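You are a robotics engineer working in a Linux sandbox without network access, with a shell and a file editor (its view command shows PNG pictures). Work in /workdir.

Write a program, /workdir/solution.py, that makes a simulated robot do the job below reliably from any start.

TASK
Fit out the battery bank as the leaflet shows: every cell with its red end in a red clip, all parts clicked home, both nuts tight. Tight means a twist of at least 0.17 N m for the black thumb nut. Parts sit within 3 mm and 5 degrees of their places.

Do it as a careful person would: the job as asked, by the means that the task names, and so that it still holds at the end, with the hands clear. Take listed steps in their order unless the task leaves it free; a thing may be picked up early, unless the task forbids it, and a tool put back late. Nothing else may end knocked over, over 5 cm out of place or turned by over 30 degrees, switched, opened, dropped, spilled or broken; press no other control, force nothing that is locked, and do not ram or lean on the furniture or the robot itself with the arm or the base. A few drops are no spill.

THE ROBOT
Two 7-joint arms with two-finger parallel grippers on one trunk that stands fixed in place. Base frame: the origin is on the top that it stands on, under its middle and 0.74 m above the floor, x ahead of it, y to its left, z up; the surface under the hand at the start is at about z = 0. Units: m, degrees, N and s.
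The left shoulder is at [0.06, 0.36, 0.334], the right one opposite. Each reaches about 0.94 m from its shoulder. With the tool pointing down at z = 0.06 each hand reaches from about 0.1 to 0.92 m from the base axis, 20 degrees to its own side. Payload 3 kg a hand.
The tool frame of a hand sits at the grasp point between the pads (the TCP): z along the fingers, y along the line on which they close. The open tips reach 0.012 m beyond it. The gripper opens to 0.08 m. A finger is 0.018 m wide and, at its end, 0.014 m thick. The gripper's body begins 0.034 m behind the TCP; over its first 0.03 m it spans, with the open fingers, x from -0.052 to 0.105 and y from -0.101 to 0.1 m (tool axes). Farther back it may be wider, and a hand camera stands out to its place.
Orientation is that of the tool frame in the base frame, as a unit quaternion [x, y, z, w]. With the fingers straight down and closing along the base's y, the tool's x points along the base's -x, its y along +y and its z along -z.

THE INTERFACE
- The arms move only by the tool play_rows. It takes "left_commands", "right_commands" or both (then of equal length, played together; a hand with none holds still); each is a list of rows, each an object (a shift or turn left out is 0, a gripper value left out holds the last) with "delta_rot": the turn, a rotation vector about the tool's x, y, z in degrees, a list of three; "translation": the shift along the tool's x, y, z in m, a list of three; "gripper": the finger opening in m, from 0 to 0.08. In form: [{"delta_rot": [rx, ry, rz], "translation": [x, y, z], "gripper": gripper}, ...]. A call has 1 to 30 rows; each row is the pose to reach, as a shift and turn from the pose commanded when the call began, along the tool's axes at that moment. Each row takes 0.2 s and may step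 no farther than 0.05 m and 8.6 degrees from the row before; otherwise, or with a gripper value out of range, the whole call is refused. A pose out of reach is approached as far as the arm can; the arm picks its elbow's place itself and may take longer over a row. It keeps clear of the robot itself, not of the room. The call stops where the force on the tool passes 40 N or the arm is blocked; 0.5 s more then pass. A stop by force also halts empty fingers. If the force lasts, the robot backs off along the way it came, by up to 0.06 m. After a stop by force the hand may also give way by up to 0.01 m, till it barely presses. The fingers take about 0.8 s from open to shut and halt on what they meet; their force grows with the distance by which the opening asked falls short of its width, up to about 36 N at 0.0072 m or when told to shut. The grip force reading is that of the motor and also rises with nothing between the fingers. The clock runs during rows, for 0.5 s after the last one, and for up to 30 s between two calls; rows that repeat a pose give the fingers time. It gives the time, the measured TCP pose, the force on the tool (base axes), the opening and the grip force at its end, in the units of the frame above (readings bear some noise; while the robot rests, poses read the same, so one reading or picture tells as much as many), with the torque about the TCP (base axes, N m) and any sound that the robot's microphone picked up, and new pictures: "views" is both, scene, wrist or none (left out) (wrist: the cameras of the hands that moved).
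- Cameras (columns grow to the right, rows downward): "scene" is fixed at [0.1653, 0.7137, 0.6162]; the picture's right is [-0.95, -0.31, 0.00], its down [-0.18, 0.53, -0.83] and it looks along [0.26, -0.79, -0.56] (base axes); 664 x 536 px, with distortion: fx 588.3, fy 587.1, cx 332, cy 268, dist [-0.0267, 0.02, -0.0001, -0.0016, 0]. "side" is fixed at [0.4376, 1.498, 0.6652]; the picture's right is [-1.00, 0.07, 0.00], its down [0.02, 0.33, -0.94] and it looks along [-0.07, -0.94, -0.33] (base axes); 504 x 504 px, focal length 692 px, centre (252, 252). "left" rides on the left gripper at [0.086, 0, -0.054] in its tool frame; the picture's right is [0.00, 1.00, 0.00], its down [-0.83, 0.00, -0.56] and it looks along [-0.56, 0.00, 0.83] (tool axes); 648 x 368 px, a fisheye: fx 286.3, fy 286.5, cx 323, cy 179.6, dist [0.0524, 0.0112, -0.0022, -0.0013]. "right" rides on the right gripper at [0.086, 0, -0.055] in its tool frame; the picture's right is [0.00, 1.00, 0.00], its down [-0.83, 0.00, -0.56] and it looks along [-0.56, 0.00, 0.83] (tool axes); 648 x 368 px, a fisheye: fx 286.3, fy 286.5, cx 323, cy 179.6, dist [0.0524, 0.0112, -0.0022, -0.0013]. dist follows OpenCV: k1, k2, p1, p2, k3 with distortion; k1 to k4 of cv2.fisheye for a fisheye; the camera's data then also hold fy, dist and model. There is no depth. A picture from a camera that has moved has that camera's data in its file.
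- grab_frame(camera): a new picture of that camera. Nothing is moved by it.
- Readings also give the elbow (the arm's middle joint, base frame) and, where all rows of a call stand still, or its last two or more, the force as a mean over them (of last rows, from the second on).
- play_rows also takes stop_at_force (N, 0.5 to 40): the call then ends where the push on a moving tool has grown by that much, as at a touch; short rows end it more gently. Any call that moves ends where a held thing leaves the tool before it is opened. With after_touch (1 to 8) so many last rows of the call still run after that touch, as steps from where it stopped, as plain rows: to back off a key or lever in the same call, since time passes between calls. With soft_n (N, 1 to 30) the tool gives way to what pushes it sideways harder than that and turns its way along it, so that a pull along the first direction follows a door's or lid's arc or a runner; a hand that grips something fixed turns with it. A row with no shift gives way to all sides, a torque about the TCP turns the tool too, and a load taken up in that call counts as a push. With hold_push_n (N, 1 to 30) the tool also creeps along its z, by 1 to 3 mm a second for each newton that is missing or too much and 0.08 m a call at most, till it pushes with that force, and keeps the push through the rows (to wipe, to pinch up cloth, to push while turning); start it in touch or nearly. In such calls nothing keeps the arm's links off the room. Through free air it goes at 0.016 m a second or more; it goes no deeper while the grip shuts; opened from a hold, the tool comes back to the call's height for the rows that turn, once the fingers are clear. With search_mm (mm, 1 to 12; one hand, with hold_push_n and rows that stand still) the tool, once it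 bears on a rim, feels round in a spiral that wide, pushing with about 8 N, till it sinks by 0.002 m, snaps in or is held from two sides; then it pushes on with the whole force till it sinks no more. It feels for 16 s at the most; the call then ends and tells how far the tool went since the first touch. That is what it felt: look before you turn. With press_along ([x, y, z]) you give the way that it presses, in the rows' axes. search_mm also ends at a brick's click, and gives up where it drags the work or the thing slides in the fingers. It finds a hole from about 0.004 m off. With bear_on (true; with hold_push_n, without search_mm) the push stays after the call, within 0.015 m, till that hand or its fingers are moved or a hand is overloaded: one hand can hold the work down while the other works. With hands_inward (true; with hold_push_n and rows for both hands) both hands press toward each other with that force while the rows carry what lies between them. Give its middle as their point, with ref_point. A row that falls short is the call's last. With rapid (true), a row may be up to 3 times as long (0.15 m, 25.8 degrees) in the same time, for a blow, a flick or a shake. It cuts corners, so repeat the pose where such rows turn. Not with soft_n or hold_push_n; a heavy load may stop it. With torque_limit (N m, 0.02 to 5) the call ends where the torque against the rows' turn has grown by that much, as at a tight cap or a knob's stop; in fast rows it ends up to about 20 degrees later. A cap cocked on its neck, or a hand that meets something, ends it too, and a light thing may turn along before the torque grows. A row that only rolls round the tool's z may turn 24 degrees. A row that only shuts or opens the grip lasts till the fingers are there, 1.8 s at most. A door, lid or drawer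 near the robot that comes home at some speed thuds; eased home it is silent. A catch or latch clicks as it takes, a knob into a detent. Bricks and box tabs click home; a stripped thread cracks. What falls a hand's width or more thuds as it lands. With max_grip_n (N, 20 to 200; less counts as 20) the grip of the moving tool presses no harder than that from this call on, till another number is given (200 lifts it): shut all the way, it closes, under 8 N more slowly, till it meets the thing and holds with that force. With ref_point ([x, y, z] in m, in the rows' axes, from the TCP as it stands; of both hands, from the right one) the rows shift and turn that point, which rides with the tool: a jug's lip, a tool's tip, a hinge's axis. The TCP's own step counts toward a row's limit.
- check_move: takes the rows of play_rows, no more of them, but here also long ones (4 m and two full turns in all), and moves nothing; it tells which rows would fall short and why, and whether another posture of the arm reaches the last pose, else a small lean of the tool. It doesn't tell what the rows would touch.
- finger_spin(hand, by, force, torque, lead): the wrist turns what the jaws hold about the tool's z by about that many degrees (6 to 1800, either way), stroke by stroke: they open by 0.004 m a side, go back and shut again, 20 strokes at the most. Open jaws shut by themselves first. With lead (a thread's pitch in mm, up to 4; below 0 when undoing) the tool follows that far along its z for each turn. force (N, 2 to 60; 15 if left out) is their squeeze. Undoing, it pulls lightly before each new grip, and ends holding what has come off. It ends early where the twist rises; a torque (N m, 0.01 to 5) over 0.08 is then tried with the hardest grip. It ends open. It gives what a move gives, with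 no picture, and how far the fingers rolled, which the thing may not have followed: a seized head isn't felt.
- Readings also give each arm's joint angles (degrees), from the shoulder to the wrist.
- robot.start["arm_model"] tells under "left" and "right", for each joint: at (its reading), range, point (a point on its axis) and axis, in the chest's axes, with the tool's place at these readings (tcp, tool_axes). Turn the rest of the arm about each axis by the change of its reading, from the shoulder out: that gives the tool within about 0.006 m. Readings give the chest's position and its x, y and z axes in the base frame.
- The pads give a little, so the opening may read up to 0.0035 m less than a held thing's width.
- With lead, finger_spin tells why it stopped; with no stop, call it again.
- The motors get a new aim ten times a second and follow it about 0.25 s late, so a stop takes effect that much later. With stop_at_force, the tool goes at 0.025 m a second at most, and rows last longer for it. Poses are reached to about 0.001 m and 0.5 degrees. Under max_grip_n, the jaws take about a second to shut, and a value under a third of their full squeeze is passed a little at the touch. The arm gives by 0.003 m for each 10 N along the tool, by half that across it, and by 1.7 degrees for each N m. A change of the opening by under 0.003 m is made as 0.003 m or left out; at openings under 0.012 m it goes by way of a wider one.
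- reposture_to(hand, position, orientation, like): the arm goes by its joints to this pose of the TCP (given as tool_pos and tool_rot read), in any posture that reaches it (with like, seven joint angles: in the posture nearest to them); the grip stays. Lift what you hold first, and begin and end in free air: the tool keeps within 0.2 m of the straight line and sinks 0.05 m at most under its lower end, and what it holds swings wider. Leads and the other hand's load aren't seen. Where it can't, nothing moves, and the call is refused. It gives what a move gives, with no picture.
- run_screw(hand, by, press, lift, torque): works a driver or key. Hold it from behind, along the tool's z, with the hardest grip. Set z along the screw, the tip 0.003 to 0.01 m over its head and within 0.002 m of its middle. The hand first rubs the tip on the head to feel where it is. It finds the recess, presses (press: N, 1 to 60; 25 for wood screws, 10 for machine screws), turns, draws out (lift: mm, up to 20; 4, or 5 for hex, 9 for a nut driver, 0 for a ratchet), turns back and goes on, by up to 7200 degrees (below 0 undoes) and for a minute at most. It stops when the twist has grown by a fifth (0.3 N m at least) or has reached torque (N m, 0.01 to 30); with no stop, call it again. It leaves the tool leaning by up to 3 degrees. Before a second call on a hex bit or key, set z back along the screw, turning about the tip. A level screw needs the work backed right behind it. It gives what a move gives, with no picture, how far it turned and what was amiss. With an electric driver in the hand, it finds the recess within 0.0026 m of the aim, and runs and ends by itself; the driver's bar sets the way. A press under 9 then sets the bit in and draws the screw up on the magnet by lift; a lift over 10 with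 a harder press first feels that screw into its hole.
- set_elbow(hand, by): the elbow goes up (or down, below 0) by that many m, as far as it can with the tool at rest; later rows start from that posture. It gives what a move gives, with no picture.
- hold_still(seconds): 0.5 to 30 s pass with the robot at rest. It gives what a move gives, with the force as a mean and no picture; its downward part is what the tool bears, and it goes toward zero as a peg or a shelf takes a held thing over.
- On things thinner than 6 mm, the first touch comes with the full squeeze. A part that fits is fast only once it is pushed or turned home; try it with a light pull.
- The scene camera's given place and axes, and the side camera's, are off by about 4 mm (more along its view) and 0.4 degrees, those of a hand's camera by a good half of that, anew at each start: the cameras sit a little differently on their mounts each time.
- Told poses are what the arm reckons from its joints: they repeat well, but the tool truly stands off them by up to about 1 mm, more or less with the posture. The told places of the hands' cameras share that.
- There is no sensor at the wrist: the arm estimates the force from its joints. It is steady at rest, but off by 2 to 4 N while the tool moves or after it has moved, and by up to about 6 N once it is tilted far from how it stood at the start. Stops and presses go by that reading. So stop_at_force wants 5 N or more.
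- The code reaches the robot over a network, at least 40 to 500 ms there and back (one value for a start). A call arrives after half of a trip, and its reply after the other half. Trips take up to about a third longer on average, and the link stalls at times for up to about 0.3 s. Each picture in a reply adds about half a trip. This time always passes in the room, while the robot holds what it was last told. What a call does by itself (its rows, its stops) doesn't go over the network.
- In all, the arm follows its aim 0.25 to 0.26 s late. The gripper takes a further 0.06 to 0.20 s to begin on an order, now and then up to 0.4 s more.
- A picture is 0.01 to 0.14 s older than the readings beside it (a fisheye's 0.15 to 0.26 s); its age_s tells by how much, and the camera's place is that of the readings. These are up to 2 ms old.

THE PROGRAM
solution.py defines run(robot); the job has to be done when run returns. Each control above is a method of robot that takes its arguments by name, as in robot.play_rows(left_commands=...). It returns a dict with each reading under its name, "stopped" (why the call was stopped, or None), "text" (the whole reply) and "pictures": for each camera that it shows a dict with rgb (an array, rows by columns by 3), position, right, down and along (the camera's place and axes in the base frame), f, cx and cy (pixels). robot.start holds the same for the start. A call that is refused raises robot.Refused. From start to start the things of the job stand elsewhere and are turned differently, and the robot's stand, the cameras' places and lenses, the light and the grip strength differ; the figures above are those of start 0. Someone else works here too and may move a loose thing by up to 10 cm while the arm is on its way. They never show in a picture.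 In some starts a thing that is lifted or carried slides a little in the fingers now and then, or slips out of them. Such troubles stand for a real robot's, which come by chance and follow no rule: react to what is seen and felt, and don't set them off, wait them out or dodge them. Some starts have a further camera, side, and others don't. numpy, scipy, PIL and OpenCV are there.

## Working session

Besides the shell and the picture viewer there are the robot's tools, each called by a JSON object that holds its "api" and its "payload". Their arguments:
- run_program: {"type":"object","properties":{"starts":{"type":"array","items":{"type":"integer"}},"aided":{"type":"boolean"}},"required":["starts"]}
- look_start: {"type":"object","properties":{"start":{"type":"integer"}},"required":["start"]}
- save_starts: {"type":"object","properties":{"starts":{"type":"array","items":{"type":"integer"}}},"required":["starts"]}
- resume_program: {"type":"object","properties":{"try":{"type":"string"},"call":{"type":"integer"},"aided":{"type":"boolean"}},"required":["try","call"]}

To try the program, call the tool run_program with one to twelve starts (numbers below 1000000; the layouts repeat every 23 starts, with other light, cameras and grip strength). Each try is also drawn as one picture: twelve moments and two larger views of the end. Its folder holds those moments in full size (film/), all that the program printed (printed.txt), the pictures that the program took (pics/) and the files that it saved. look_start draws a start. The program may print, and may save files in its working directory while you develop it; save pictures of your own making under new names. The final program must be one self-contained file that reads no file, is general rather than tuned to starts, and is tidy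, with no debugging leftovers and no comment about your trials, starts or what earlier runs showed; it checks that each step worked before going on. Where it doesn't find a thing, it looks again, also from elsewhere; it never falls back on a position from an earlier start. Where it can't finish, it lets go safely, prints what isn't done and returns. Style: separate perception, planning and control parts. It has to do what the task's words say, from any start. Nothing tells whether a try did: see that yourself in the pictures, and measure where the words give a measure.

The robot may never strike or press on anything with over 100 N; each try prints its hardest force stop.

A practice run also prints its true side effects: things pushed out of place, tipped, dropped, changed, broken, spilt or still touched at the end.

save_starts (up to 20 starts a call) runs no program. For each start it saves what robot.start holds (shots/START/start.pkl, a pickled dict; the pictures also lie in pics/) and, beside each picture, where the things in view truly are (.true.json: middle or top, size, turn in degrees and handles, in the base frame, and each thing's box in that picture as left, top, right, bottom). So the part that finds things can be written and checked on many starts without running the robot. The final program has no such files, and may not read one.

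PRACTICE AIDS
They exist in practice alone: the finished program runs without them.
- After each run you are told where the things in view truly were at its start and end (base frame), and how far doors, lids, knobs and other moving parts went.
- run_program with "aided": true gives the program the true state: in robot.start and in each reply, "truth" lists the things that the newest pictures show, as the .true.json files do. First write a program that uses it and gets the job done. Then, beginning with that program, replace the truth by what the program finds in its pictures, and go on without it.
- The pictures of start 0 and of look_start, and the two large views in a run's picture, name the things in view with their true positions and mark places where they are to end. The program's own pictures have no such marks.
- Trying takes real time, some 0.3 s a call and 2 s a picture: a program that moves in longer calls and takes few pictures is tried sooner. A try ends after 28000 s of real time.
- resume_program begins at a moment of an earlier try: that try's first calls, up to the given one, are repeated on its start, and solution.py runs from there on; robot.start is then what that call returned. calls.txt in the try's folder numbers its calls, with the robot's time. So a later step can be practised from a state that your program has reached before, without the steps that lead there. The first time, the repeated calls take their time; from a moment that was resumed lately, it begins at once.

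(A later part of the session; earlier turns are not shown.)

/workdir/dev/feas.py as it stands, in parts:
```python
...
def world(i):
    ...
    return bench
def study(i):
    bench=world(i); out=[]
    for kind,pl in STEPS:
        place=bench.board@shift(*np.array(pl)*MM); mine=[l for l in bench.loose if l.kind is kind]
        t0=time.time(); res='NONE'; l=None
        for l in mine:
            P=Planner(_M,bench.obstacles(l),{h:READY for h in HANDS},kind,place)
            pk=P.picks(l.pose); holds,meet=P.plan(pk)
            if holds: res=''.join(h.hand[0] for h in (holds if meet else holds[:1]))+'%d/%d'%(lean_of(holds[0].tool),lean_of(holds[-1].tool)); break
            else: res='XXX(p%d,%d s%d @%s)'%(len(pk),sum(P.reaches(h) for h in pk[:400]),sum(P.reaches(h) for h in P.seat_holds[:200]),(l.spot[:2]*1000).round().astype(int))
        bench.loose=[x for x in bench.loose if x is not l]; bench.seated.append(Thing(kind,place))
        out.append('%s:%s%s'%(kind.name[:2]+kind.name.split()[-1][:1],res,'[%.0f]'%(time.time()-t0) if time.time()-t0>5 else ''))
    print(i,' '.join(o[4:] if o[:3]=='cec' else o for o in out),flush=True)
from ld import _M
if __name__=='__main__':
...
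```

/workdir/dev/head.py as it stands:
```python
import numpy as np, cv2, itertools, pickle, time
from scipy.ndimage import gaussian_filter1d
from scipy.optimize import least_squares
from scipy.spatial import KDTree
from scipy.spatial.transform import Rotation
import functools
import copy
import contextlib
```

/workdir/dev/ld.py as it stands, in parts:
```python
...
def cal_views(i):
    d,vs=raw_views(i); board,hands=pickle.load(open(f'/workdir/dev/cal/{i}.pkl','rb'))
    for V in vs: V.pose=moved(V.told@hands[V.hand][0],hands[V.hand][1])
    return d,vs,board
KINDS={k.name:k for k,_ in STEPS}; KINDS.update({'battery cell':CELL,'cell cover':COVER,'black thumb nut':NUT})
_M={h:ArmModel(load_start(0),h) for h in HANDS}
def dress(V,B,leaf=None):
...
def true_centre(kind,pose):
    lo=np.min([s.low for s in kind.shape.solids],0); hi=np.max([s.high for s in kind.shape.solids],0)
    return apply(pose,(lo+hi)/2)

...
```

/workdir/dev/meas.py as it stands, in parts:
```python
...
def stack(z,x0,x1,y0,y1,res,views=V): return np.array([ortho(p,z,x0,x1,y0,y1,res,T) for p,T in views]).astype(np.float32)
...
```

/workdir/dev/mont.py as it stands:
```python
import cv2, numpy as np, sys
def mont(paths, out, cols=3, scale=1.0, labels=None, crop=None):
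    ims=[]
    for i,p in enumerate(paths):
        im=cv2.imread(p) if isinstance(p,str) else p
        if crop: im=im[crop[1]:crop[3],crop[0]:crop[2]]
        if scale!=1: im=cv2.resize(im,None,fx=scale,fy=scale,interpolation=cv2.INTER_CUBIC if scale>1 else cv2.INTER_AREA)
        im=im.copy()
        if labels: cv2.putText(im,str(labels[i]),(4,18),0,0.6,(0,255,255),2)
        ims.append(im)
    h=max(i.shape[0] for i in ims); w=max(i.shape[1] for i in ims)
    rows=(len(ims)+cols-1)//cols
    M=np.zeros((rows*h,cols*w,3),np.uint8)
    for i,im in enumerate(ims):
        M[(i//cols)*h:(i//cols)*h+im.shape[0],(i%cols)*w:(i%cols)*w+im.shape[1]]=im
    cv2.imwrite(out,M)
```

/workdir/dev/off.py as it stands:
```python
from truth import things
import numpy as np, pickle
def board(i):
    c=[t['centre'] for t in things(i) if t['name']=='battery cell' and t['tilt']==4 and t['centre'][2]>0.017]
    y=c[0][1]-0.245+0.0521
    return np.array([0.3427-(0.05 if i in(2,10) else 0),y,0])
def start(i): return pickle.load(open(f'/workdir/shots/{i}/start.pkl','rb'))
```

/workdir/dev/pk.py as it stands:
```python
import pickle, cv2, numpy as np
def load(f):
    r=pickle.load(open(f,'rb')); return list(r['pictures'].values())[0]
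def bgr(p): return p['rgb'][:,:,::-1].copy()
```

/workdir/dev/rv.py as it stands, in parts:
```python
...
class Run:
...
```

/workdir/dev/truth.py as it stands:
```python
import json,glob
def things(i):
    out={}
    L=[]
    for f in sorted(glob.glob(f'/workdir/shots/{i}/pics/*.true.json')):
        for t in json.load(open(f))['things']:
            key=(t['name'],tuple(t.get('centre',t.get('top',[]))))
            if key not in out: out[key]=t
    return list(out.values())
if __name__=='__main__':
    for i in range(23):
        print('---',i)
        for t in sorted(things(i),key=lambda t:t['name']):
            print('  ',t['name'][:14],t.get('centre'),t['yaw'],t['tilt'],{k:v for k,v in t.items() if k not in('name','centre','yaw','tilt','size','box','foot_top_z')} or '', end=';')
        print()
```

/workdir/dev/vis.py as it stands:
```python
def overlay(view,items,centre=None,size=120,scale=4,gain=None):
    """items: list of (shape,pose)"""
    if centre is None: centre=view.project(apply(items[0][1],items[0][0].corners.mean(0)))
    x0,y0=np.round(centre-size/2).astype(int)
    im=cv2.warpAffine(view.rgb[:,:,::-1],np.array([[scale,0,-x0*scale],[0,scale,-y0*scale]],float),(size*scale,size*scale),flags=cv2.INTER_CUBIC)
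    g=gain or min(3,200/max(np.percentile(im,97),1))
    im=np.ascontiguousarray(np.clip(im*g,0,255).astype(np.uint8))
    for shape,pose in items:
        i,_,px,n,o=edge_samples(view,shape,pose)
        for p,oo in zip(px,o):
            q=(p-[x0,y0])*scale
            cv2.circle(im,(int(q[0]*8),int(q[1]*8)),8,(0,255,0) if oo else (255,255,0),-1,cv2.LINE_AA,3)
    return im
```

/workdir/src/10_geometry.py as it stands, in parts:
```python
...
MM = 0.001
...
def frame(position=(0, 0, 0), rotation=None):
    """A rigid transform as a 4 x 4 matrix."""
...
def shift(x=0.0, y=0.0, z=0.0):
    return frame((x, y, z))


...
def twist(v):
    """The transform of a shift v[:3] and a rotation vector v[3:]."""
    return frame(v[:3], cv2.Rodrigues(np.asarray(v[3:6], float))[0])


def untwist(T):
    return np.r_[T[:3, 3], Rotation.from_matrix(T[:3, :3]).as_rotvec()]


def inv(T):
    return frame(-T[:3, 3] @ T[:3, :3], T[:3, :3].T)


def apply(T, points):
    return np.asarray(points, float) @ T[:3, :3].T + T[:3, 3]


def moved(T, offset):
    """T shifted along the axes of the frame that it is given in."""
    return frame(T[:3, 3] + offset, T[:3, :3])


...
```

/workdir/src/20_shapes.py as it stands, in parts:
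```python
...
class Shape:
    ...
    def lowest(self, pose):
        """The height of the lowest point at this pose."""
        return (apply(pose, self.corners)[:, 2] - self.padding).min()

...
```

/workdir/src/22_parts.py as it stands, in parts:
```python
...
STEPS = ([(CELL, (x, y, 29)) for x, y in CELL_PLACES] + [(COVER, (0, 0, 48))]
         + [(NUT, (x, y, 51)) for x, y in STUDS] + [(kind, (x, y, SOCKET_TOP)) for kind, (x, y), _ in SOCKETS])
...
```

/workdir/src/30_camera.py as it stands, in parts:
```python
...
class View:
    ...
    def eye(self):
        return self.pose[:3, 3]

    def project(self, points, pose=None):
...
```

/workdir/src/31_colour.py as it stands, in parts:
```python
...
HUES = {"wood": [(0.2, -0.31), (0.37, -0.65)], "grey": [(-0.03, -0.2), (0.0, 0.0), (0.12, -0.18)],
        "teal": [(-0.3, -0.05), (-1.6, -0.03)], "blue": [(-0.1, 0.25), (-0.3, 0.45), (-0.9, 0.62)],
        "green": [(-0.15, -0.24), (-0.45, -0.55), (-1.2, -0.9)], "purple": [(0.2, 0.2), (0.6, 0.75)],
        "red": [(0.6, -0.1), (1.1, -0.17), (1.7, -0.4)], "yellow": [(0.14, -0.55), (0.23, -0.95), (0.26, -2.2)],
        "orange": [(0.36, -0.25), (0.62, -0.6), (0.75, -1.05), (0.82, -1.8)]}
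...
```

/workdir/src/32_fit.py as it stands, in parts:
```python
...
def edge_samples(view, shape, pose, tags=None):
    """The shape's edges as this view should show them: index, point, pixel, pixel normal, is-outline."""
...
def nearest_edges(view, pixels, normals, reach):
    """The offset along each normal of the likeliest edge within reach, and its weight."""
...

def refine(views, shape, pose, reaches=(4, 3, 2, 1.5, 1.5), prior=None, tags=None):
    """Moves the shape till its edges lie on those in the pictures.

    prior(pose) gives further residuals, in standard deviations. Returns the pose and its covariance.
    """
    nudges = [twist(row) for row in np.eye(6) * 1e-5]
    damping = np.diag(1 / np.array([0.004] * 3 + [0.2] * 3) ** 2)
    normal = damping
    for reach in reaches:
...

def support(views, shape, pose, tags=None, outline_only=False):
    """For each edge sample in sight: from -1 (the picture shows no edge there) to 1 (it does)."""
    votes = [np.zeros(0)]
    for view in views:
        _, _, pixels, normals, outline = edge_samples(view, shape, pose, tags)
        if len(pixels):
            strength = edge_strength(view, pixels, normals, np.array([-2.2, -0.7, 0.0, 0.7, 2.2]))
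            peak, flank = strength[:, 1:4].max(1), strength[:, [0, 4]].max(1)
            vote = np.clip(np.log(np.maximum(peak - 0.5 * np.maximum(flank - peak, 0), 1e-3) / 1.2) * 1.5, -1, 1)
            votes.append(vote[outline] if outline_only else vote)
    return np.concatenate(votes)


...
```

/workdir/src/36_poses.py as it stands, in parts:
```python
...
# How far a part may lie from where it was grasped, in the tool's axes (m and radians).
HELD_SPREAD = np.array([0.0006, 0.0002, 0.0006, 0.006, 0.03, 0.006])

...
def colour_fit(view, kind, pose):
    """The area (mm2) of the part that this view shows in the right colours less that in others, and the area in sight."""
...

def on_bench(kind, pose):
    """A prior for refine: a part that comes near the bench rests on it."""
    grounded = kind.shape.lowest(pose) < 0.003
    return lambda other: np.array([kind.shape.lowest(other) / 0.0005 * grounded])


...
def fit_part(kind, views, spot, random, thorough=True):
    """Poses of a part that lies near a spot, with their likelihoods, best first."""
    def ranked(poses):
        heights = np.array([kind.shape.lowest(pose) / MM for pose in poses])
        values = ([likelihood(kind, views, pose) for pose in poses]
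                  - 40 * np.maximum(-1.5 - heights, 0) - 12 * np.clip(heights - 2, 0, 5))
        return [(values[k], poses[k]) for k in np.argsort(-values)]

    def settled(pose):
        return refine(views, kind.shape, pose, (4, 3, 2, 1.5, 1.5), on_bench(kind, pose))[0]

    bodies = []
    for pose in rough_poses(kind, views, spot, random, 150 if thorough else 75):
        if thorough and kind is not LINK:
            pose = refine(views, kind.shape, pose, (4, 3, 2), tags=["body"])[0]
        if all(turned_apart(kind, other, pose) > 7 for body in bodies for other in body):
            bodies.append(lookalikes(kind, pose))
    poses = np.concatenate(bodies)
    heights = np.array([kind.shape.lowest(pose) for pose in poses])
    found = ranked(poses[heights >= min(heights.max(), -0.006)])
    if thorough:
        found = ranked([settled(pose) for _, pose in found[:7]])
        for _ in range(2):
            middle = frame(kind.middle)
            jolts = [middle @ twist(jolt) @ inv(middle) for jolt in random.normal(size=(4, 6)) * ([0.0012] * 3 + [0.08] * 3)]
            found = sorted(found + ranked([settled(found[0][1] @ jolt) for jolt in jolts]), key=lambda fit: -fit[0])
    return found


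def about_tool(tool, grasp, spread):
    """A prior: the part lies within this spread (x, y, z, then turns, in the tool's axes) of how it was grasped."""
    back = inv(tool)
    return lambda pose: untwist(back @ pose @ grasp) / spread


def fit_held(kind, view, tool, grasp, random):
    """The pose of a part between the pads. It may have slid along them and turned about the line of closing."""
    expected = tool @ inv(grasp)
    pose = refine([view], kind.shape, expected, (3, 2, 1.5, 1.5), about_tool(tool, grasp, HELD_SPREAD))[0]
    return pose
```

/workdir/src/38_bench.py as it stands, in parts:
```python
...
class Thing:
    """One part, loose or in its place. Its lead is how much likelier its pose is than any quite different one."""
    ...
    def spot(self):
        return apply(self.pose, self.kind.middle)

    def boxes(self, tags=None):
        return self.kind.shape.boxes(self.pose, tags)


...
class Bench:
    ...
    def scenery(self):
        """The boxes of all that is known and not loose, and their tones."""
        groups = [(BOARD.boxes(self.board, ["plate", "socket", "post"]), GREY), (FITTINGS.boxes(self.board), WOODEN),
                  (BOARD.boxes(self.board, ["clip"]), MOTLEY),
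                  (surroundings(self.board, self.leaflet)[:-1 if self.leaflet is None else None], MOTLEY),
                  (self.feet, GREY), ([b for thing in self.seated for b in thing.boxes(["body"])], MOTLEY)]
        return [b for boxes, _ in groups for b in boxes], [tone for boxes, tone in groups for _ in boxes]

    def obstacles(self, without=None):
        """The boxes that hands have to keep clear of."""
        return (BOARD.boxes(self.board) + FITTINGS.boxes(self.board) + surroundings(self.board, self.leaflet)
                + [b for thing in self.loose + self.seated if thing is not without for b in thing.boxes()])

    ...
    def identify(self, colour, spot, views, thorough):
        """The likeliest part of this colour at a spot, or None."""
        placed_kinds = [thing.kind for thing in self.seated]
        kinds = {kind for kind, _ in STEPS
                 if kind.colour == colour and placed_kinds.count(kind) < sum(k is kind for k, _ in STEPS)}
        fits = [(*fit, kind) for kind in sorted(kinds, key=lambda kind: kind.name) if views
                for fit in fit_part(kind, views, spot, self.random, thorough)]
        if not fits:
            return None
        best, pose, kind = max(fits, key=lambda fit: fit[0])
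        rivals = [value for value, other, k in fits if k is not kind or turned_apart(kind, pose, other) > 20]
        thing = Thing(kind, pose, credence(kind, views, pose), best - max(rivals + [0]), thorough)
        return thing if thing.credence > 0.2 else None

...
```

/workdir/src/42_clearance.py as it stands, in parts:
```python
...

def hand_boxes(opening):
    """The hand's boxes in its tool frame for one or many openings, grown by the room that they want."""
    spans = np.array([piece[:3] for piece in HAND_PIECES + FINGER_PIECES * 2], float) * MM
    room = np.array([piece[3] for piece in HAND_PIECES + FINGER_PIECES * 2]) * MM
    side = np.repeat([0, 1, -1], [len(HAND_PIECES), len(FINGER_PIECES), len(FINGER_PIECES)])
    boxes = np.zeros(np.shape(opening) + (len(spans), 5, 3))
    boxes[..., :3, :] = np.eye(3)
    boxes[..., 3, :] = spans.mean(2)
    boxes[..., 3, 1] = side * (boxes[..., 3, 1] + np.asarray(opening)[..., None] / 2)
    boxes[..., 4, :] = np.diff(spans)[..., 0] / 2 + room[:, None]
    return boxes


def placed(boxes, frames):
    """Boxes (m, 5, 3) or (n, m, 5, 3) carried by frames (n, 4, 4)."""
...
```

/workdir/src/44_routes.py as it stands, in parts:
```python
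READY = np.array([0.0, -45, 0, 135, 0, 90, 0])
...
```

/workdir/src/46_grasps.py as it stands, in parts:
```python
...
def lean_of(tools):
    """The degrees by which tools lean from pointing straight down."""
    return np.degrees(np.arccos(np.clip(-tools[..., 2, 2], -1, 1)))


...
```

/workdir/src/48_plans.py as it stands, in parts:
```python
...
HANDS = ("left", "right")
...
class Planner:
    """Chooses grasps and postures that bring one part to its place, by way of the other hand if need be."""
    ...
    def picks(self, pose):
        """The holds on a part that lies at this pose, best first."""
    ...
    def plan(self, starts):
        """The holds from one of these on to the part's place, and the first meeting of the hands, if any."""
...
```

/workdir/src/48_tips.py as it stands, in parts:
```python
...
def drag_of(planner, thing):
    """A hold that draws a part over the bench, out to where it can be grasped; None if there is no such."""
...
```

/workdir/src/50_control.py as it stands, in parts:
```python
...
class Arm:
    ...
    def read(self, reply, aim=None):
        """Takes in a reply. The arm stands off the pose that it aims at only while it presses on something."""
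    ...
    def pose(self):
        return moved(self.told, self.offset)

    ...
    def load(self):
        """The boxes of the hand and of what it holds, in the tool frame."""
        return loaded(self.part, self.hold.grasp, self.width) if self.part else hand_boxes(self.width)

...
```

```bash
cd /workdir/dev; export OMP_NUM_THREADS=1 OPENBLAS_NUM_THREADS=1; python - <<'EOF'
s=open('feas.py').read()
a=s.index('def study'); b=s.index('from ld import _M')
s=s[:a]+'''def study(i,only=None):
    bench=world(i); out=[]; base=_M['right'].shoulder
    for kind,pl in STEPS:
        place=bench.board@shift(*np.array(pl)*MM); mine=[l for l in bench.loose if l.kind is kind]
        t0=time.time(); res='NONE'; l=None
        for l in mine:
            P=Planner(_M,bench.obstacles(l),{h:READY for h in HANDS},kind,place)
            pk=P.picks(l.pose); holds,meet=P.plan(pk)
            if holds: res=''.join(h.hand[0] for h in (holds if meet else holds[:1]))+'%d/%d'%(lean_of(holds[0].tool),lean_of(holds[-1].tool)); break
        else:
          if mine:
            res='<%d'%(np.linalg.norm((l.spot-base)[:2])*1000)
            for n in range(3):
                P=Planner(_M,bench.obstacles(l),{h:READY for h in HANDS},kind,place); d=drag_of(P,l)
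                if not d: res+=' XXX(p%d @%s)'%(len(pk),(apply(inv(bench.board),l.spot)[:2]*1000).round().astype(int)); break
                st=(d.stroke[-2]-d.tool)[:3,3]; l.pose=moved(l.pose,st); res+=' %s%d:%d'%(d.hand[0],lean_of(d.tool),np.linalg.norm(st)*1000)
                P=Planner(_M,bench.obstacles(l),{h:READY for h in HANDS},kind,place); holds,meet=P.plan(P.picks(l.pose))
                if holds: break
            else: res+=' XXX'
            res+='>'
        bench.loose=[x for x in bench.loose if x is not l]; bench.seated.append(Thing(kind,place))
        if res[0]=='<' or res=='NONE' or len(res.rstrip('0123456789/'))>2 or time.time()-t0>5: out.append('%s:%s%s'%(kind.name[:2]+kind.name.split()[-1][:1],res,'[%.0f]'%(time.time()-t0) if time.time()-t0>5 else ''))
    print(i,' '.join(out),flush=True)
'''+s[b:]
open('feas.py','w').write(s)
EOF
(python feas.py 0 1 2 3 4 5 6 7 8 9 10 11 > f_a.txt 2>&1 &); python feas.py 12 13 14 15 16 17 18 19 20 21 22 > f_b.txt 2>&1; sleep 20; cat f_a.txt f_b.txt
```

```text
0 chm:lrl29/0 grf:<535 r29:84>
1 yef:<219 r0:180> grf:<417 r0:36 r0:12 r0:12 XXX>[9] isl:<148 XXX(p50 @[-144 -362])>[6]
2 cec:<468 r0:27 r0:11 r0:11 XXX>[20] pur:rlr0/0 yef:<305 r0:12 r0:12 r0:12 XXX>[13] grf:<348 r0:60> orf:<160 r0:156> blf:rlr15/14 isl:rlr6/14
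3 coc:<454 r0:27> nun:NONE blr:rlr1/0 pur:rlr2/0 vom:rlr2/0 grf:<115 XXX(p30 @[-194  -87])>[7] orf:<614 r15:67> blf:<545 r0:20> isl:rlr18/15
4 cec:lr0/0[6] cec:<372 l30:11>[12] blr:<139 XXX(p342 @[-175 -203])>[15] yef:<132 XXX(p0 @[-150 -112])>[11] blf:<511 r0:76>
5 nun:lrl15/0 pur:rl0/0[8] yef:<453 r0:27> grf:<305 l44:11>[6] blf:lrl15/0
6 coc:<582 l0:12> pur:rl0/14[8] isl:lrl2/0
7 coc:<454 r0:20> nun:rlr15/0 blr:rlr16/0 pur:<136 XXX(p332 @[-159 -170])>[17] grf:<515 r15:92> blf:<560 r0:12 r0:12 r0:12 XXX>[24]
8 nun:<599 XXX(p0 @[ 276 -229])> blr:<170 r14:172> pur:rlr3/0 vom:rlr15/0 grf:<196 r0:116> blf:rlr12/15 isl:rlr7/14[7]
9 nun:rlr15/0 blr:rlr0/0 pur:rlr1/0 yef:rlr14/14 grf:rlr13/14 orf:<133 XXX(p20 @[-180    5])>[9] blf:rlr14/0 isl:<370 r0:100>
10 cec:<390 r0:11 r0:11 r0:11 XXX>[34] blr:rlr4/0 pur:rlr16/0 chm:rlr3/0 yef:rlr17/15 grf:<203 r0:108> orf:rlr17/15 blf:rlr18/15 isl:rlr8/15
12 blr:lr15/0[5] yef:lrl15/0 grf:rlr11/0 orf:<114 XXX(p32 @[-247 -421])>
13 grf:<402 r0:76 r0:12> orf:<157 XXX(p30 @[-147 -394])>[6] blf:<513 r0:51>
14 blr:rlr15/0 pur:rlr1/0 yef:rlr15/14 grf:rlr15/14 orf:<507 r0:19> blf:rlr33/0 isl:rlr5/0
15 coc:<597 l0:12> blr:<152 r44:172> yef:<311 l0:36> grf:lrl17/0 orf:<144 l44:20 r0:83>[16] blf:<363 l0:36>
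16 pur:<157 l15:188>[12] grf:<199 l0:84> orf:<119 XXX(p30 @[-189 -384])>[10] blf:rlr14/0
17 cec:r0/0[42] cec:r15/14[31] cec:r0/0[32] nun:rlr15/0 blr:rlr0/0 pur:rlr15/0 vom:rlr1/0 yef:<524 r0:12 r0:12 r0:12 XXX>[14] grf:rlr15/15 orf:rlr16/0 blf:<295 r0:36> isl:rlr5/0[5]
18 pur:lr14/0[8] yef:<131 XXX(p32 @[-160 -367])>[15] orf:rlr17/0
19 blr:lr3/15[20] pur:<141 r44:196>[6] yef:lrl16/0 grf:lrl17/0 orf:<473 r0:124> blf:<385 r0:52>
20 coc:<595 l0:12> nun:lrl15/0 grf:lrl30/0 orf:<263 r14:52>
21 blr:rlr3/0 pur:rlr0/0 yef:<125 XXX(p26 @[-195 -102])>[6] grf:<481 r0:51> blf:<280 r0:27> isl:rlr35/14
22 blr:<151 r44:67 r29:123>[7] grf:<123 XXX(p16 @[-287 -188])>[14] blf:rlr11/0 isl:rlr22/0
```

```bash
cd /workdir/dev; export OMP_NUM_THREADS=1 OPENBLAS_NUM_THREADS=1; cat > w2.py <<'EOF'
from feas import *
from ld import _M
COL=dict(black=(40,40,40),purple=(160,40,130),white=(230,230,230),green=(40,170,40),yellow=(0,220,230),orange=(0,130,255),blue=(255,100,0),red=(0,0,220),teal=(150,150,0))
def topmap(bench,centre,span=0.2,px=300,extra=()):
    im=np.full((px,px,3),(150,190,220),np.uint8); f=lambda P:np.round(((centre[:2]-P[:,:2])[:,::-1]/span+0.5)*px*8).astype(np.int32)
    def draw(b,c,fill=True):
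        P=b[3]+(np.array(list(itertools.product((-1,1),repeat=3)))*b[4])@b[:3]; h=cv2.convexHull(f(P))
        if fill: cv2.fillConvexPoly(im,h,c,cv2.LINE_AA,3)
        cv2.polylines(im,[h],True,(0,0,0) if fill else c,1,cv2.LINE_AA,3)
    for b in sorted(bench.scenery()[0],key=lambda b:b[3,2]): draw(b,(120,120,120) if b[3,2]<0.015 else (170,170,170))
    for t in bench.loose:
        for s,b in zip([s for s in t.kind.shape.solids if s.tag!='print'],t.boxes()): draw(b,COL.get(s.colour or t.kind.colour,(200,200,200)),s.tag!='clear')
    c=f(_M['right'].shoulder[None])[0]; cv2.circle(im,tuple(c.tolist()),int(0.07/span*px*8),(255,255,255),-1,cv2.LINE_AA,3)
    for b in extra: draw(b,(0,0,255),False)
    return im
if __name__=='__main__':
    ims=[];L=[]
    for a in sys.argv[1:]:
        i,n=a.split(':'); b=world(int(i))
        for t in b.loose:
            if t.kind.name.startswith(n) and (n not in('cell',) or abs(t.spot[2]-0.018)>0.002 or abs(t.pose[0,1])>0.1): ims.append(topmap(b,t.spot)); L.append(a+' z%.0f'%(t.spot[2]*1000))
    mont(ims,'../view/a.png',cols=5,labels=L)
EOF
python w2.py 1:green 2:cell 2:yellow 7:blue 8:nut 10:cell 17:yellow 4:cell 3:cover 6:cover 0:green 17:cell
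```

```text
(no output)
```

View /workdir/view/a.png

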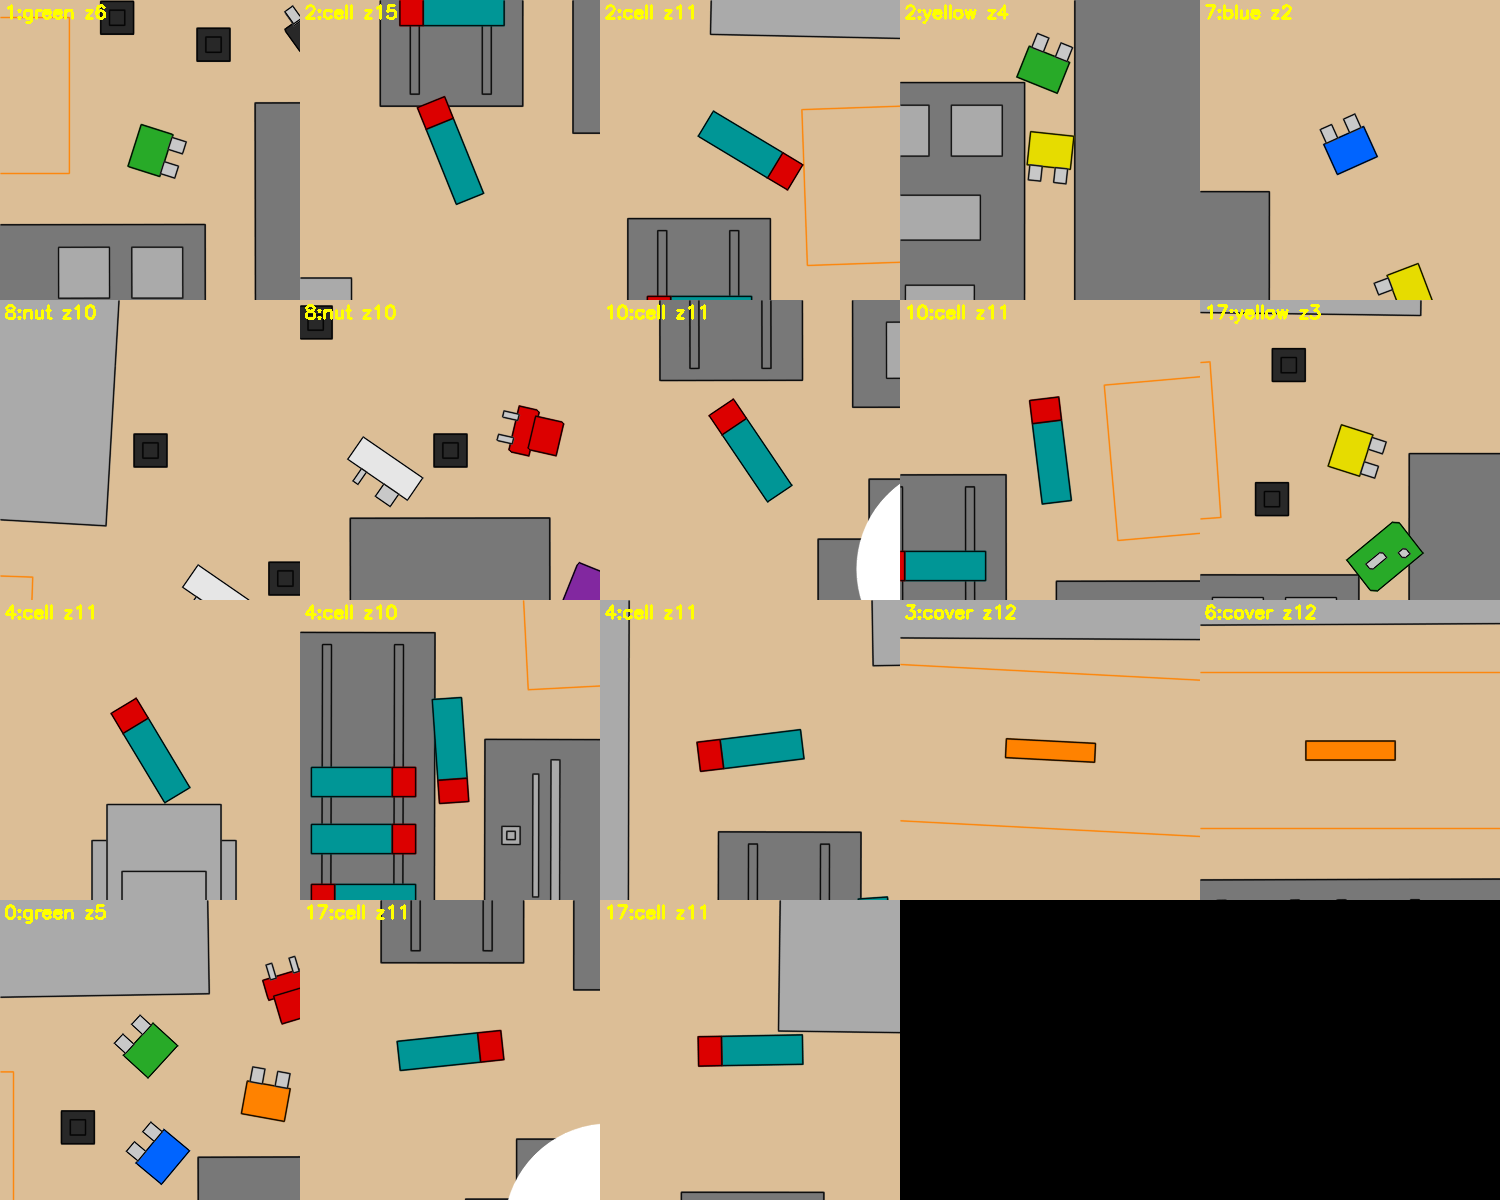

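```bash
cd /workdir/dev; export OMP_NUM_THREADS=1 OPENBLAS_NUM_THREADS=1; cat p1.py; python - <<'EOF'
p='../src/32_fit.py'; s=open(p).read()
a=s.index('def refine('); b=s.index('def support(')
s=s[:a]+'''def refine(views, shape, pose, reaches=(4, 3, 2, 1.5, 1.5), prior=None, tags=None, slacks=None):
    """Moves the shape till its edges lie on those in the pictures.

    prior(pose) gives further residuals, in standard deviations. Slacks tell how far off its place each
    camera may be (m); outlines may then also show a little swollen or shrunk. Returns the pose, and
    the poses at which the pictures show the shape.
    """
    nudges = [twist(row) for row in np.eye(6) * 1e-5]
    spreads = np.concatenate([[0.004] * 3 + [0.2] * 3] + [[slack] * 3 + [0.25] for slack in slacks or ()])
    errors = np.zeros(len(spreads))

    def as_seen(k):
        return pose @ frame(errors[6 + 4 * k:9 + 4 * k]) if slacks else pose

    for reach in reaches:
        rows, misses, weights = [np.zeros((0, len(errors)))], [np.zeros(0)], [np.zeros(0)]
        for k, view in enumerate(views):
            seen = as_seen(k)
            _, points, pixels, normals, outline = edge_samples(view, shape, seen, tags)
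            if len(points):
                offsets, weight = nearest_edges(view, pixels, normals, reach)
                row = np.zeros((len(points), len(errors)))
                row[:, :6] = np.stack([((view.project(apply(seen @ nudge, points)) - pixels) * normals).sum(1)
                                       for nudge in nudges], 1) / 1e-5
                if slacks:
                    row[:, 6 + 4 * k:10 + 4 * k] = np.c_[row[:, :3], outline]
                    offsets = offsets - outline * errors[9 + 4 * k]
                rows.append(row)
                misses.append(offsets)
                weights.append(weight * np.where(outline, 1.0, 0.5))
        rows, misses, weights = np.concatenate(rows), np.concatenate(misses), np.concatenate(weights)
        known = prior(pose) if prior else np.zeros(0)
        slopes = np.zeros((len(known), len(errors)))
        if prior:
            slopes[:, :6] = np.stack([prior(pose @ nudge) - known for nudge in nudges], 1) / 1e-5
        step = np.zeros(len(errors))
        for _ in range(4):
            w = weights / (1 + ((misses - rows @ step) / (0.35 * reach)) ** 2) / (0.5 * reach) ** 2
            normal = rows.T @ (rows * w[:, None]) + slopes.T @ slopes + np.diag(spreads ** -2)
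            step = np.linalg.solve(normal, rows.T @ (w * misses) - slopes.T @ known - errors / spreads ** 2)
        pose = pose @ twist(step)
        errors[6:] += step[6:]
    return pose, [as_seen(k) for k in range(len(views))]


'''+s[b:]
open(p,'w').write(s)
EOF
grep -n "refine(" ../src/*.py | grep -v "\[0\]" 
```

```text
from ld import *
exec(open('vis.py').read())
rng=np.random.default_rng(0); ims=[];L=[]
for i in map(int,sys.argv[1].split(',')):
    d,vs,B=cal_views(i); out={}; line=''
    for t in d['truth']:
        k=KINDS[t['name']]
        if k in(CELL,COVER,NUT) or k.name in out: continue
        c=np.array(t['centre']); use=[dress(v,B) for v in vs if v.tag==t['name']]
        if not use: continue
        t0=time.time(); r=fit_part(k,use,c+[0.003,-0.003,0],rng); p=r[0][1]; out[k.name]=p
        rival=[s for s,q in r if turned_apart(k,p,q)>15]
        e=(true_centre(k,p)-c)*1000; tilt=np.degrees(np.arccos(np.clip(p[2,2],-1,1)))
        bad=np.linalg.norm(e)>3.5 or abs(tilt-t["tilt"])>4.5
        if bad or len(sys.argv)>2: 
            line+=f"\n  {k.name} n{len(use)} e{e.round(1)} tilt {tilt:.0f}/{t['tilt']} s {r[0][0]:.0f} rival {max(rival+[0]):.0f} {time.time()-t0:.1f}s"
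            for v in use: ims.append(overlay(v,[(k.shape,p)],size=100,scale=2)); L.append(f'{i} {k.name[:9]}')
        for v in use: v.cache={}
    print(i,line,flush=True); pickle.dump(out,open(f'cal/p{i}.pkl','wb'))
if ims: mont(ims[:54],f'/workdir/view/p{sys.argv[1][:1]}.png',cols=9,labels=L)
../src/32_fit.py:45:def refine(views, shape, pose, reaches=(4, 3, 2, 1.5, 1.5), prior=None, tags=None, slacks=None):
```

```bash
cd /workdir/dev; export OMP_NUM_THREADS=1 OPENBLAS_NUM_THREADS=1; cat > p6.py <<'EOF'
from ld import *
E={}; names=[]
for i in map(int,sys.argv[1].split(',')):
    d,vs,B=cal_views(i); P=pickle.load(open(f'cal/p{i}.pkl','rb'))
    for t in d['truth']:
        k=KINDS[t['name']]
        if k.name not in P: continue
        c=np.array(t['centre']); use=[dress(v,B) for v in vs if v.tag==t['name']]; p=P.pop(k.name); names.append((i,k.name,len(use)))
        for tag,f in dict(old=lambda:p,free=lambda:refine(use,k.shape,p,(3,2,1.5,1.5),slacks=[0.0005]*len(use))[0],
              bench=lambda:refine(use,k.shape,p,(3,2,1.5,1.5),on_bench(k,p),slacks=[0.0005]*len(use))[0],
              hard=lambda:refine(use,k.shape,p,(3,2,1.5,1.5),lambda o:on_bench(k,p)(o)*3,slacks=[0.0005]*len(use))[0]).items():
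            q=f(); E.setdefault(tag,[]).append(np.r_[(true_centre(k,q)-c)*1000,np.degrees(np.arccos(np.clip(q[2,2],-1,1)))-t['tilt']])
        for v in use: v.cache={}
pickle.dump((E,names),open(f'cal/E{sys.argv[1][:2]}.pkl','wb'))
EOF
python p6.py 0,1,2,3,4,5,6,7,8,9,10,11 & python p6.py 12,13,14,15,16,17,18,19,20,21,22; wait; cat > p7.py <<'EOF'
import pickle,numpy as np
np.set_printoptions(precision=2,suppress=True,linewidth=200)
A,n1=pickle.load(open('cal/E0,.pkl','rb')); B,n2=pickle.load(open('cal/E12.pkl','rb')); N=n1+n2
for tag in A:
    e=np.array(A[tag]+B[tag]); print(tag,len(e),'mean',e.mean(0),'sd',e.std(0),'max',np.abs(e).max(0))
for k in np.argsort(-np.linalg.norm(e[:,:3],axis=1))[:8]: print(N[k],e[k])
for name in sorted({n[1] for n in N}): e=np.array(A['old']+B['old'])[[n[1]==name for n in N]]; print(name,e.mean(0),e.std(0))
EOF
python p7.py
```

```text
old 207 mean [-0.03  0.03 -0.04  0.53] sd [0.72 0.93 1.06 1.39] max [1.86 2.83 2.58 5.1 ]
free 207 mean [-0.05  0.04 -0.45  0.56] sd [0.64 0.89 0.92 0.99] max [1.67 2.51 2.5  3.35]
bench 207 mean [-0.03  0.04 -0.2   0.56] sd [0.64 0.89 0.5  0.93] max [1.68 2.5  1.52 3.1 ]
hard 207 mean [-0.03  0.04 -0.03  0.53] sd [0.64 0.89 0.33 0.93] max [1.7  2.5  1.45 2.93]
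(6, 'black relay', 3) [-0.   -2.5   0.39  0.86]
(22, 'yellow fuse', 3) [ 0.09 -2.37 -0.79 -0.46]
(6, 'green fuse', 3) [-0.28 -2.3  -0.25 -1.94]
(6, 'yellow fuse', 3) [-0.6  -2.1  -0.01  0.42]
(0, 'yellow fuse', 3) [-1.56  1.25 -0.    2.93]
(2, 'purple relay', 3) [-0.31  1.96  0.04  0.34]
(6, 'orange fuse', 2) [-0.76 -1.78 -0.02  1.25]
(1, 'blue fuse', 3) [-1.7   0.89  0.23  1.62]
black relay [ 0.06 -0.1   0.13  0.9 ] [0.68 1.08 0.9  1.25]
blue fuse [-0.23  0.17 -0.36  0.3 ] [0.71 0.78 1.14 1.71]
charging module [ 0.06  0.19 -0.04  0.88] [0.62 0.77 1.03 0.96]
green fuse [-0.12 -0.07 -0.24  0.07] [0.67 1.11 1.02 1.95]
isolator link [-0.02 -0.01  0.4   0.2 ] [0.79 0.79 1.12 1.58]
orange fuse [ 0.01  0.13 -0.34  0.98] [0.74 0.93 0.86 0.74]
purple relay [ 0.14 -0.04  0.37  0.93] [0.67 0.87 0.93 1.12]
volt meter [-0.03  0.06  0.    0.14] [0.8  0.83 1.1  0.7 ]
yellow fuse [-0.17 -0.09 -0.29  0.36] [0.72 1.06 1.03 1.52]
```

```bash
cd /workdir/dev; export OMP_NUM_THREADS=1 OPENBLAS_NUM_THREADS=1; python - <<'EOF'
p='../src/42_clearance.py'; s=open(p).read()
s=s.replace('''def hand_boxes(opening):
    """The hand's boxes in its tool frame for one or many openings, grown by the room that they want."""''','''def hand_boxes(opening, grown=True):
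    """The hand's boxes in its tool frame for one or many openings, as a rule grown by the room that they want."""''')
s=s.replace("FINGER_PIECES * 2]) * MM\n    side","FINGER_PIECES * 2]) * MM * grown\n    side")
open(p,'w').write(s)
p='../src/36_poses.py'; s=open(p).read()
s=s.replace('''HELD_SPREAD = np.array([0.0006, 0.0002, 0.0006, 0.006, 0.03, 0.006])''','''HELD_SPREAD = np.array([0.002, 0.0012, 0.002, 0.006, 0.06, 0.006])
# How far off its reckoned place a camera may be (m).
SLACK = 0.0006''')
s=s.replace('''def on_bench(kind, pose):
    """A prior for refine: a part that comes near the bench rests on it."""
    grounded = kind.shape.lowest(pose) < 0.003
    return lambda other: np.array([kind.shape.lowest(other) / 0.0005 * grounded])''','''def on_bench(kind, pose, spread=0.0005):
    """A prior for refine: a part that comes near the bench rests on it."""
    grounded = kind.shape.lowest(pose) < 0.003
    return lambda other: np.array([kind.shape.lowest(other) / spread * grounded])


def polished(kind, views, pose):
    """The pose of a part on the bench, with due regard for the cameras' small errors."""
    return refine(views, kind.shape, pose, (3, 2, 1.5, 1.5), on_bench(kind, pose, 0.0002), slacks=[SLACK] * len(views))[0]''')
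a=s.index('def fit_held')
s=s[:a]+'''def fit_held(kind, views, tool, grasp, random):
    """Fits a part between the pads, first seen by the holding hand; it may have slid and turned along them.

    Returns its pose as each picture shows it, and how well the pictures bear that out (-1 to 1).
    """
    prior = about_tool(tool, grasp, HELD_SPREAD)
    slacks = [0.0002] + [2 * SLACK] * (len(views) - 1)

    def settled(pose):
        pose, seen = refine(views, kind.shape, pose, (5, 4, 3, 2, 1.5, 1.5), prior, slacks=slacks)
        votes = np.concatenate([support([view], kind.shape, own) for view, own in zip(views, seen)])
        colour = sum(colour_fit(view, kind, own)[0] for view, own in zip(views, seen)) * (kind.colour in HUES)
        return votes.sum() + colour / 6 - 2 * np.minimum(prior(pose) ** 2, 9).sum(), pose, seen, votes.sum() / (len(votes) + 10)

    best = settled(tool @ inv(grasp))
    for scale in (1.0, 1.0, 0.5):
        jolts = random.normal(size=(5, 6)) * HELD_SPREAD * scale
        best = max([best] + [settled(tool @ twist(jolt) @ inv(tool) @ best[1]) for jolt in jolts], key=lambda fit: fit[0])
    return [best[1]] + best[2][1:], best[3]
'''
open(p,'w').write(s)
p='../src/38_bench.py'; s=open(p).read()
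s=s.replace('''        return thing if thing.credence > 0.2 else None''','''        if thorough:
            thing.pose = polished(kind, views, pose)
        return thing if thing.credence > 0.2 else None''')
open(p,'w').write(s)
EOF
cat > v6.py <<'EOF'
from rv import *
R=Run('017_start16'); rnd=np.random.default_rng(0); ims=[];L=[]
def err(k,p,V):
    c=true_centre(k,p); t=min([t for t in V.truth if KINDS.get(t['name']) is k],key=lambda t:np.linalg.norm(c-t['centre']))
    return 'err %s %.0f/%d'%(((c-t['centre'])*1000).round(1),np.degrees(np.arccos(p[2,2])),t['tilt'])
def redo(V,own,w):
    H=np.array(V.hands).reshape(2,-1,5,3); out=[]
    for h,b in zip(HANDS,H):
        T=frame(b[0,3]+b[0,2]*0.047,b[0,:3].T); wd=2*abs(apply(inv(T),b[5,3])[1])-0.014
        out+=list(placed(hand_boxes(w+0.005 if own and h==V.hand else wd,False),T[None])[0])
    V.boxes=np.r_[V.boxes[:-len(out)],out]; return V
for i,r in enumerate(R.rec):
    if r[0]=='held':
        _,n,call,tool,grasp,pose=r; k=KINDS[n]; w=np.abs(grasp[:3,1])@k.shape.solids[-1 if 0 else 0].size
        V=redo(R.view(call),1,w); t0=time.time()
        (p,),s=fit_held(k,[V],tool,grasp,rnd); line='%d %s %s %s s %.2f'%(call,n[:6],(untwist(inv(tool)@p@grasp)*[1000,1000,1000,57,57,57]).round(1)[[0,1,2,4]],err(k,p,V),s)
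        nx=R.rec[i+1]
        if nx[0]=='last' and nx[2]<call+8:
            W=redo(R.view(nx[2]),0,0); (p,p2),s=fit_held(k,[V,W],tool,grasp,rnd); line+=' || %s s %.2f apart %s'%(err(k,p,W),s,((p2-p)[:3,3]*1000).round(1))
            ims.append(overlay(W,[(k.shape,p2)],size=170,scale=2)); L.append(nx[2])
        ims.append(overlay(V,[(k.shape,p)],size=170,scale=2)); L.append(call)
        print(line,'%.1fs'%(time.time()-t0))
mont(ims,'../view/a.png',cols=6,labels=L)
EOF
python v6.py
```

```text
293 purple [-0.3  0.5 -0.4  2.2] err [0.2 0.  2. ] 65/68 s 0.63 || err [ 0.2 -0.   1.7] 65/68 s 0.64 apart [-0.6  0.8 -1.4] 1.3s
308 purple [ 1.8 -1.4 -0.4 -0.1] err [ 0.3  1.  -0.9] 0/1 s 0.73 0.4s
331 volt m [-0.2 -1.9 -0.1  3. ] err [0.9 0.5 0.4] 56/54 s 0.72 || err [0.9 0.3 0.3] 55/54 s 0.79 apart [ 0.3 -0.2 -0.3] 1.2s
343 volt m [ 0.6  0.6 -1.8 -2.9] err [0.4 0.2 0.3] 3/3 s 0.73 0.4s
372 chargi [-0.9  1.  -1.  -3. ] err [-0.5 -1.1  0.3] 3/6 s 0.72 0.5s
413 yellow [-2.4 -2.   0.6 -1. ] err [ 0.5  0.6 -0.7] 52/52 s 0.74 || err [ 0.5  1.4 -0.7] 52/52 s 0.79 apart [-0.3 -1.2  1. ] 1.0s
424 yellow [0.4 0.  0.8 1.8] err [-3.   0.5 -2.8] 2/1 s 0.08 0.3s
508 green  [-1.8  0.5  1.1  0.3] err [ 0.4 -2.   1.6] 127/127 s 0.84 || err [ 0.4 -1.2  1.4] 127/127 s 0.78 apart [ 0.5  1.5 -0.3] 0.9s
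523 green  [-3.6 -0.4  1.2  0.1] err [-0.1  0.6 -0.7] 90/90 s 0.72 || err [ 0.3  0.7 -0.7] 90/90 s 0.75 apart [ 0.3 -1.   1.5] 0.9s
533 green  [-1.7  0.8 -1.5  0.6] err [ 0.6 -0.7  1.2] 0/1 s 0.39 0.3s
537 green  [-3.3  0.2 -0.7  1.3] err [ 1.3 -1.9 -0.1] 1/1 s 0.44 0.3s
541 green  [-1.6  0.2 -2.2  1.5] err [ 0.3 -1.1  0.3] 1/1 s 0.49 0.3s
545 green  [-1.6 -0.  -1.8  4.2] err [ 0.9 -0.2  0.5] 4/3 s 0.40 0.3s
549 green  [-0.6 -0.3 -2.8  2.1] err [0.9 0.6 0.8] 2/3 s 0.45 0.3s
740 blue f [-1.  -0.1  1.6  1.8] err [ 0.4 -2.4  1.2] 126/126 s 0.86 || err [ 0.3 -0.7  1. ] 126/126 s 0.82 apart [-1.3  0.9 -0.5] 1.0s
752 blue f [-0.2 -0.3  0.6 -0.2] err [ 0.7  1.  -0.5] 90/90 s 0.73 || err [ 0.8  1.  -0.4] 90/90 s 0.74 apart [ 0.7 -0.8  1.1] 0.9s
762 blue f [-1.7  0.6  0.2  1.3] err [ 1.3 -1.6 -0. ] 1/1 s 0.61 0.3s
796 isolat [-3.1  0.6 -0.1  5.3] err [ 1.  -1.6  1.4] 58/57 s 0.67 || err [0.9 1.2 1.6] 51/57 s 0.53 apart [-1.4 -1.6 -2.3] 1.1s
810 isolat [ 0.2  0.4 -0.  -2.6] err [ 0.8 -0.9 -1.3] 3/2 s 0.78 0.3s
```

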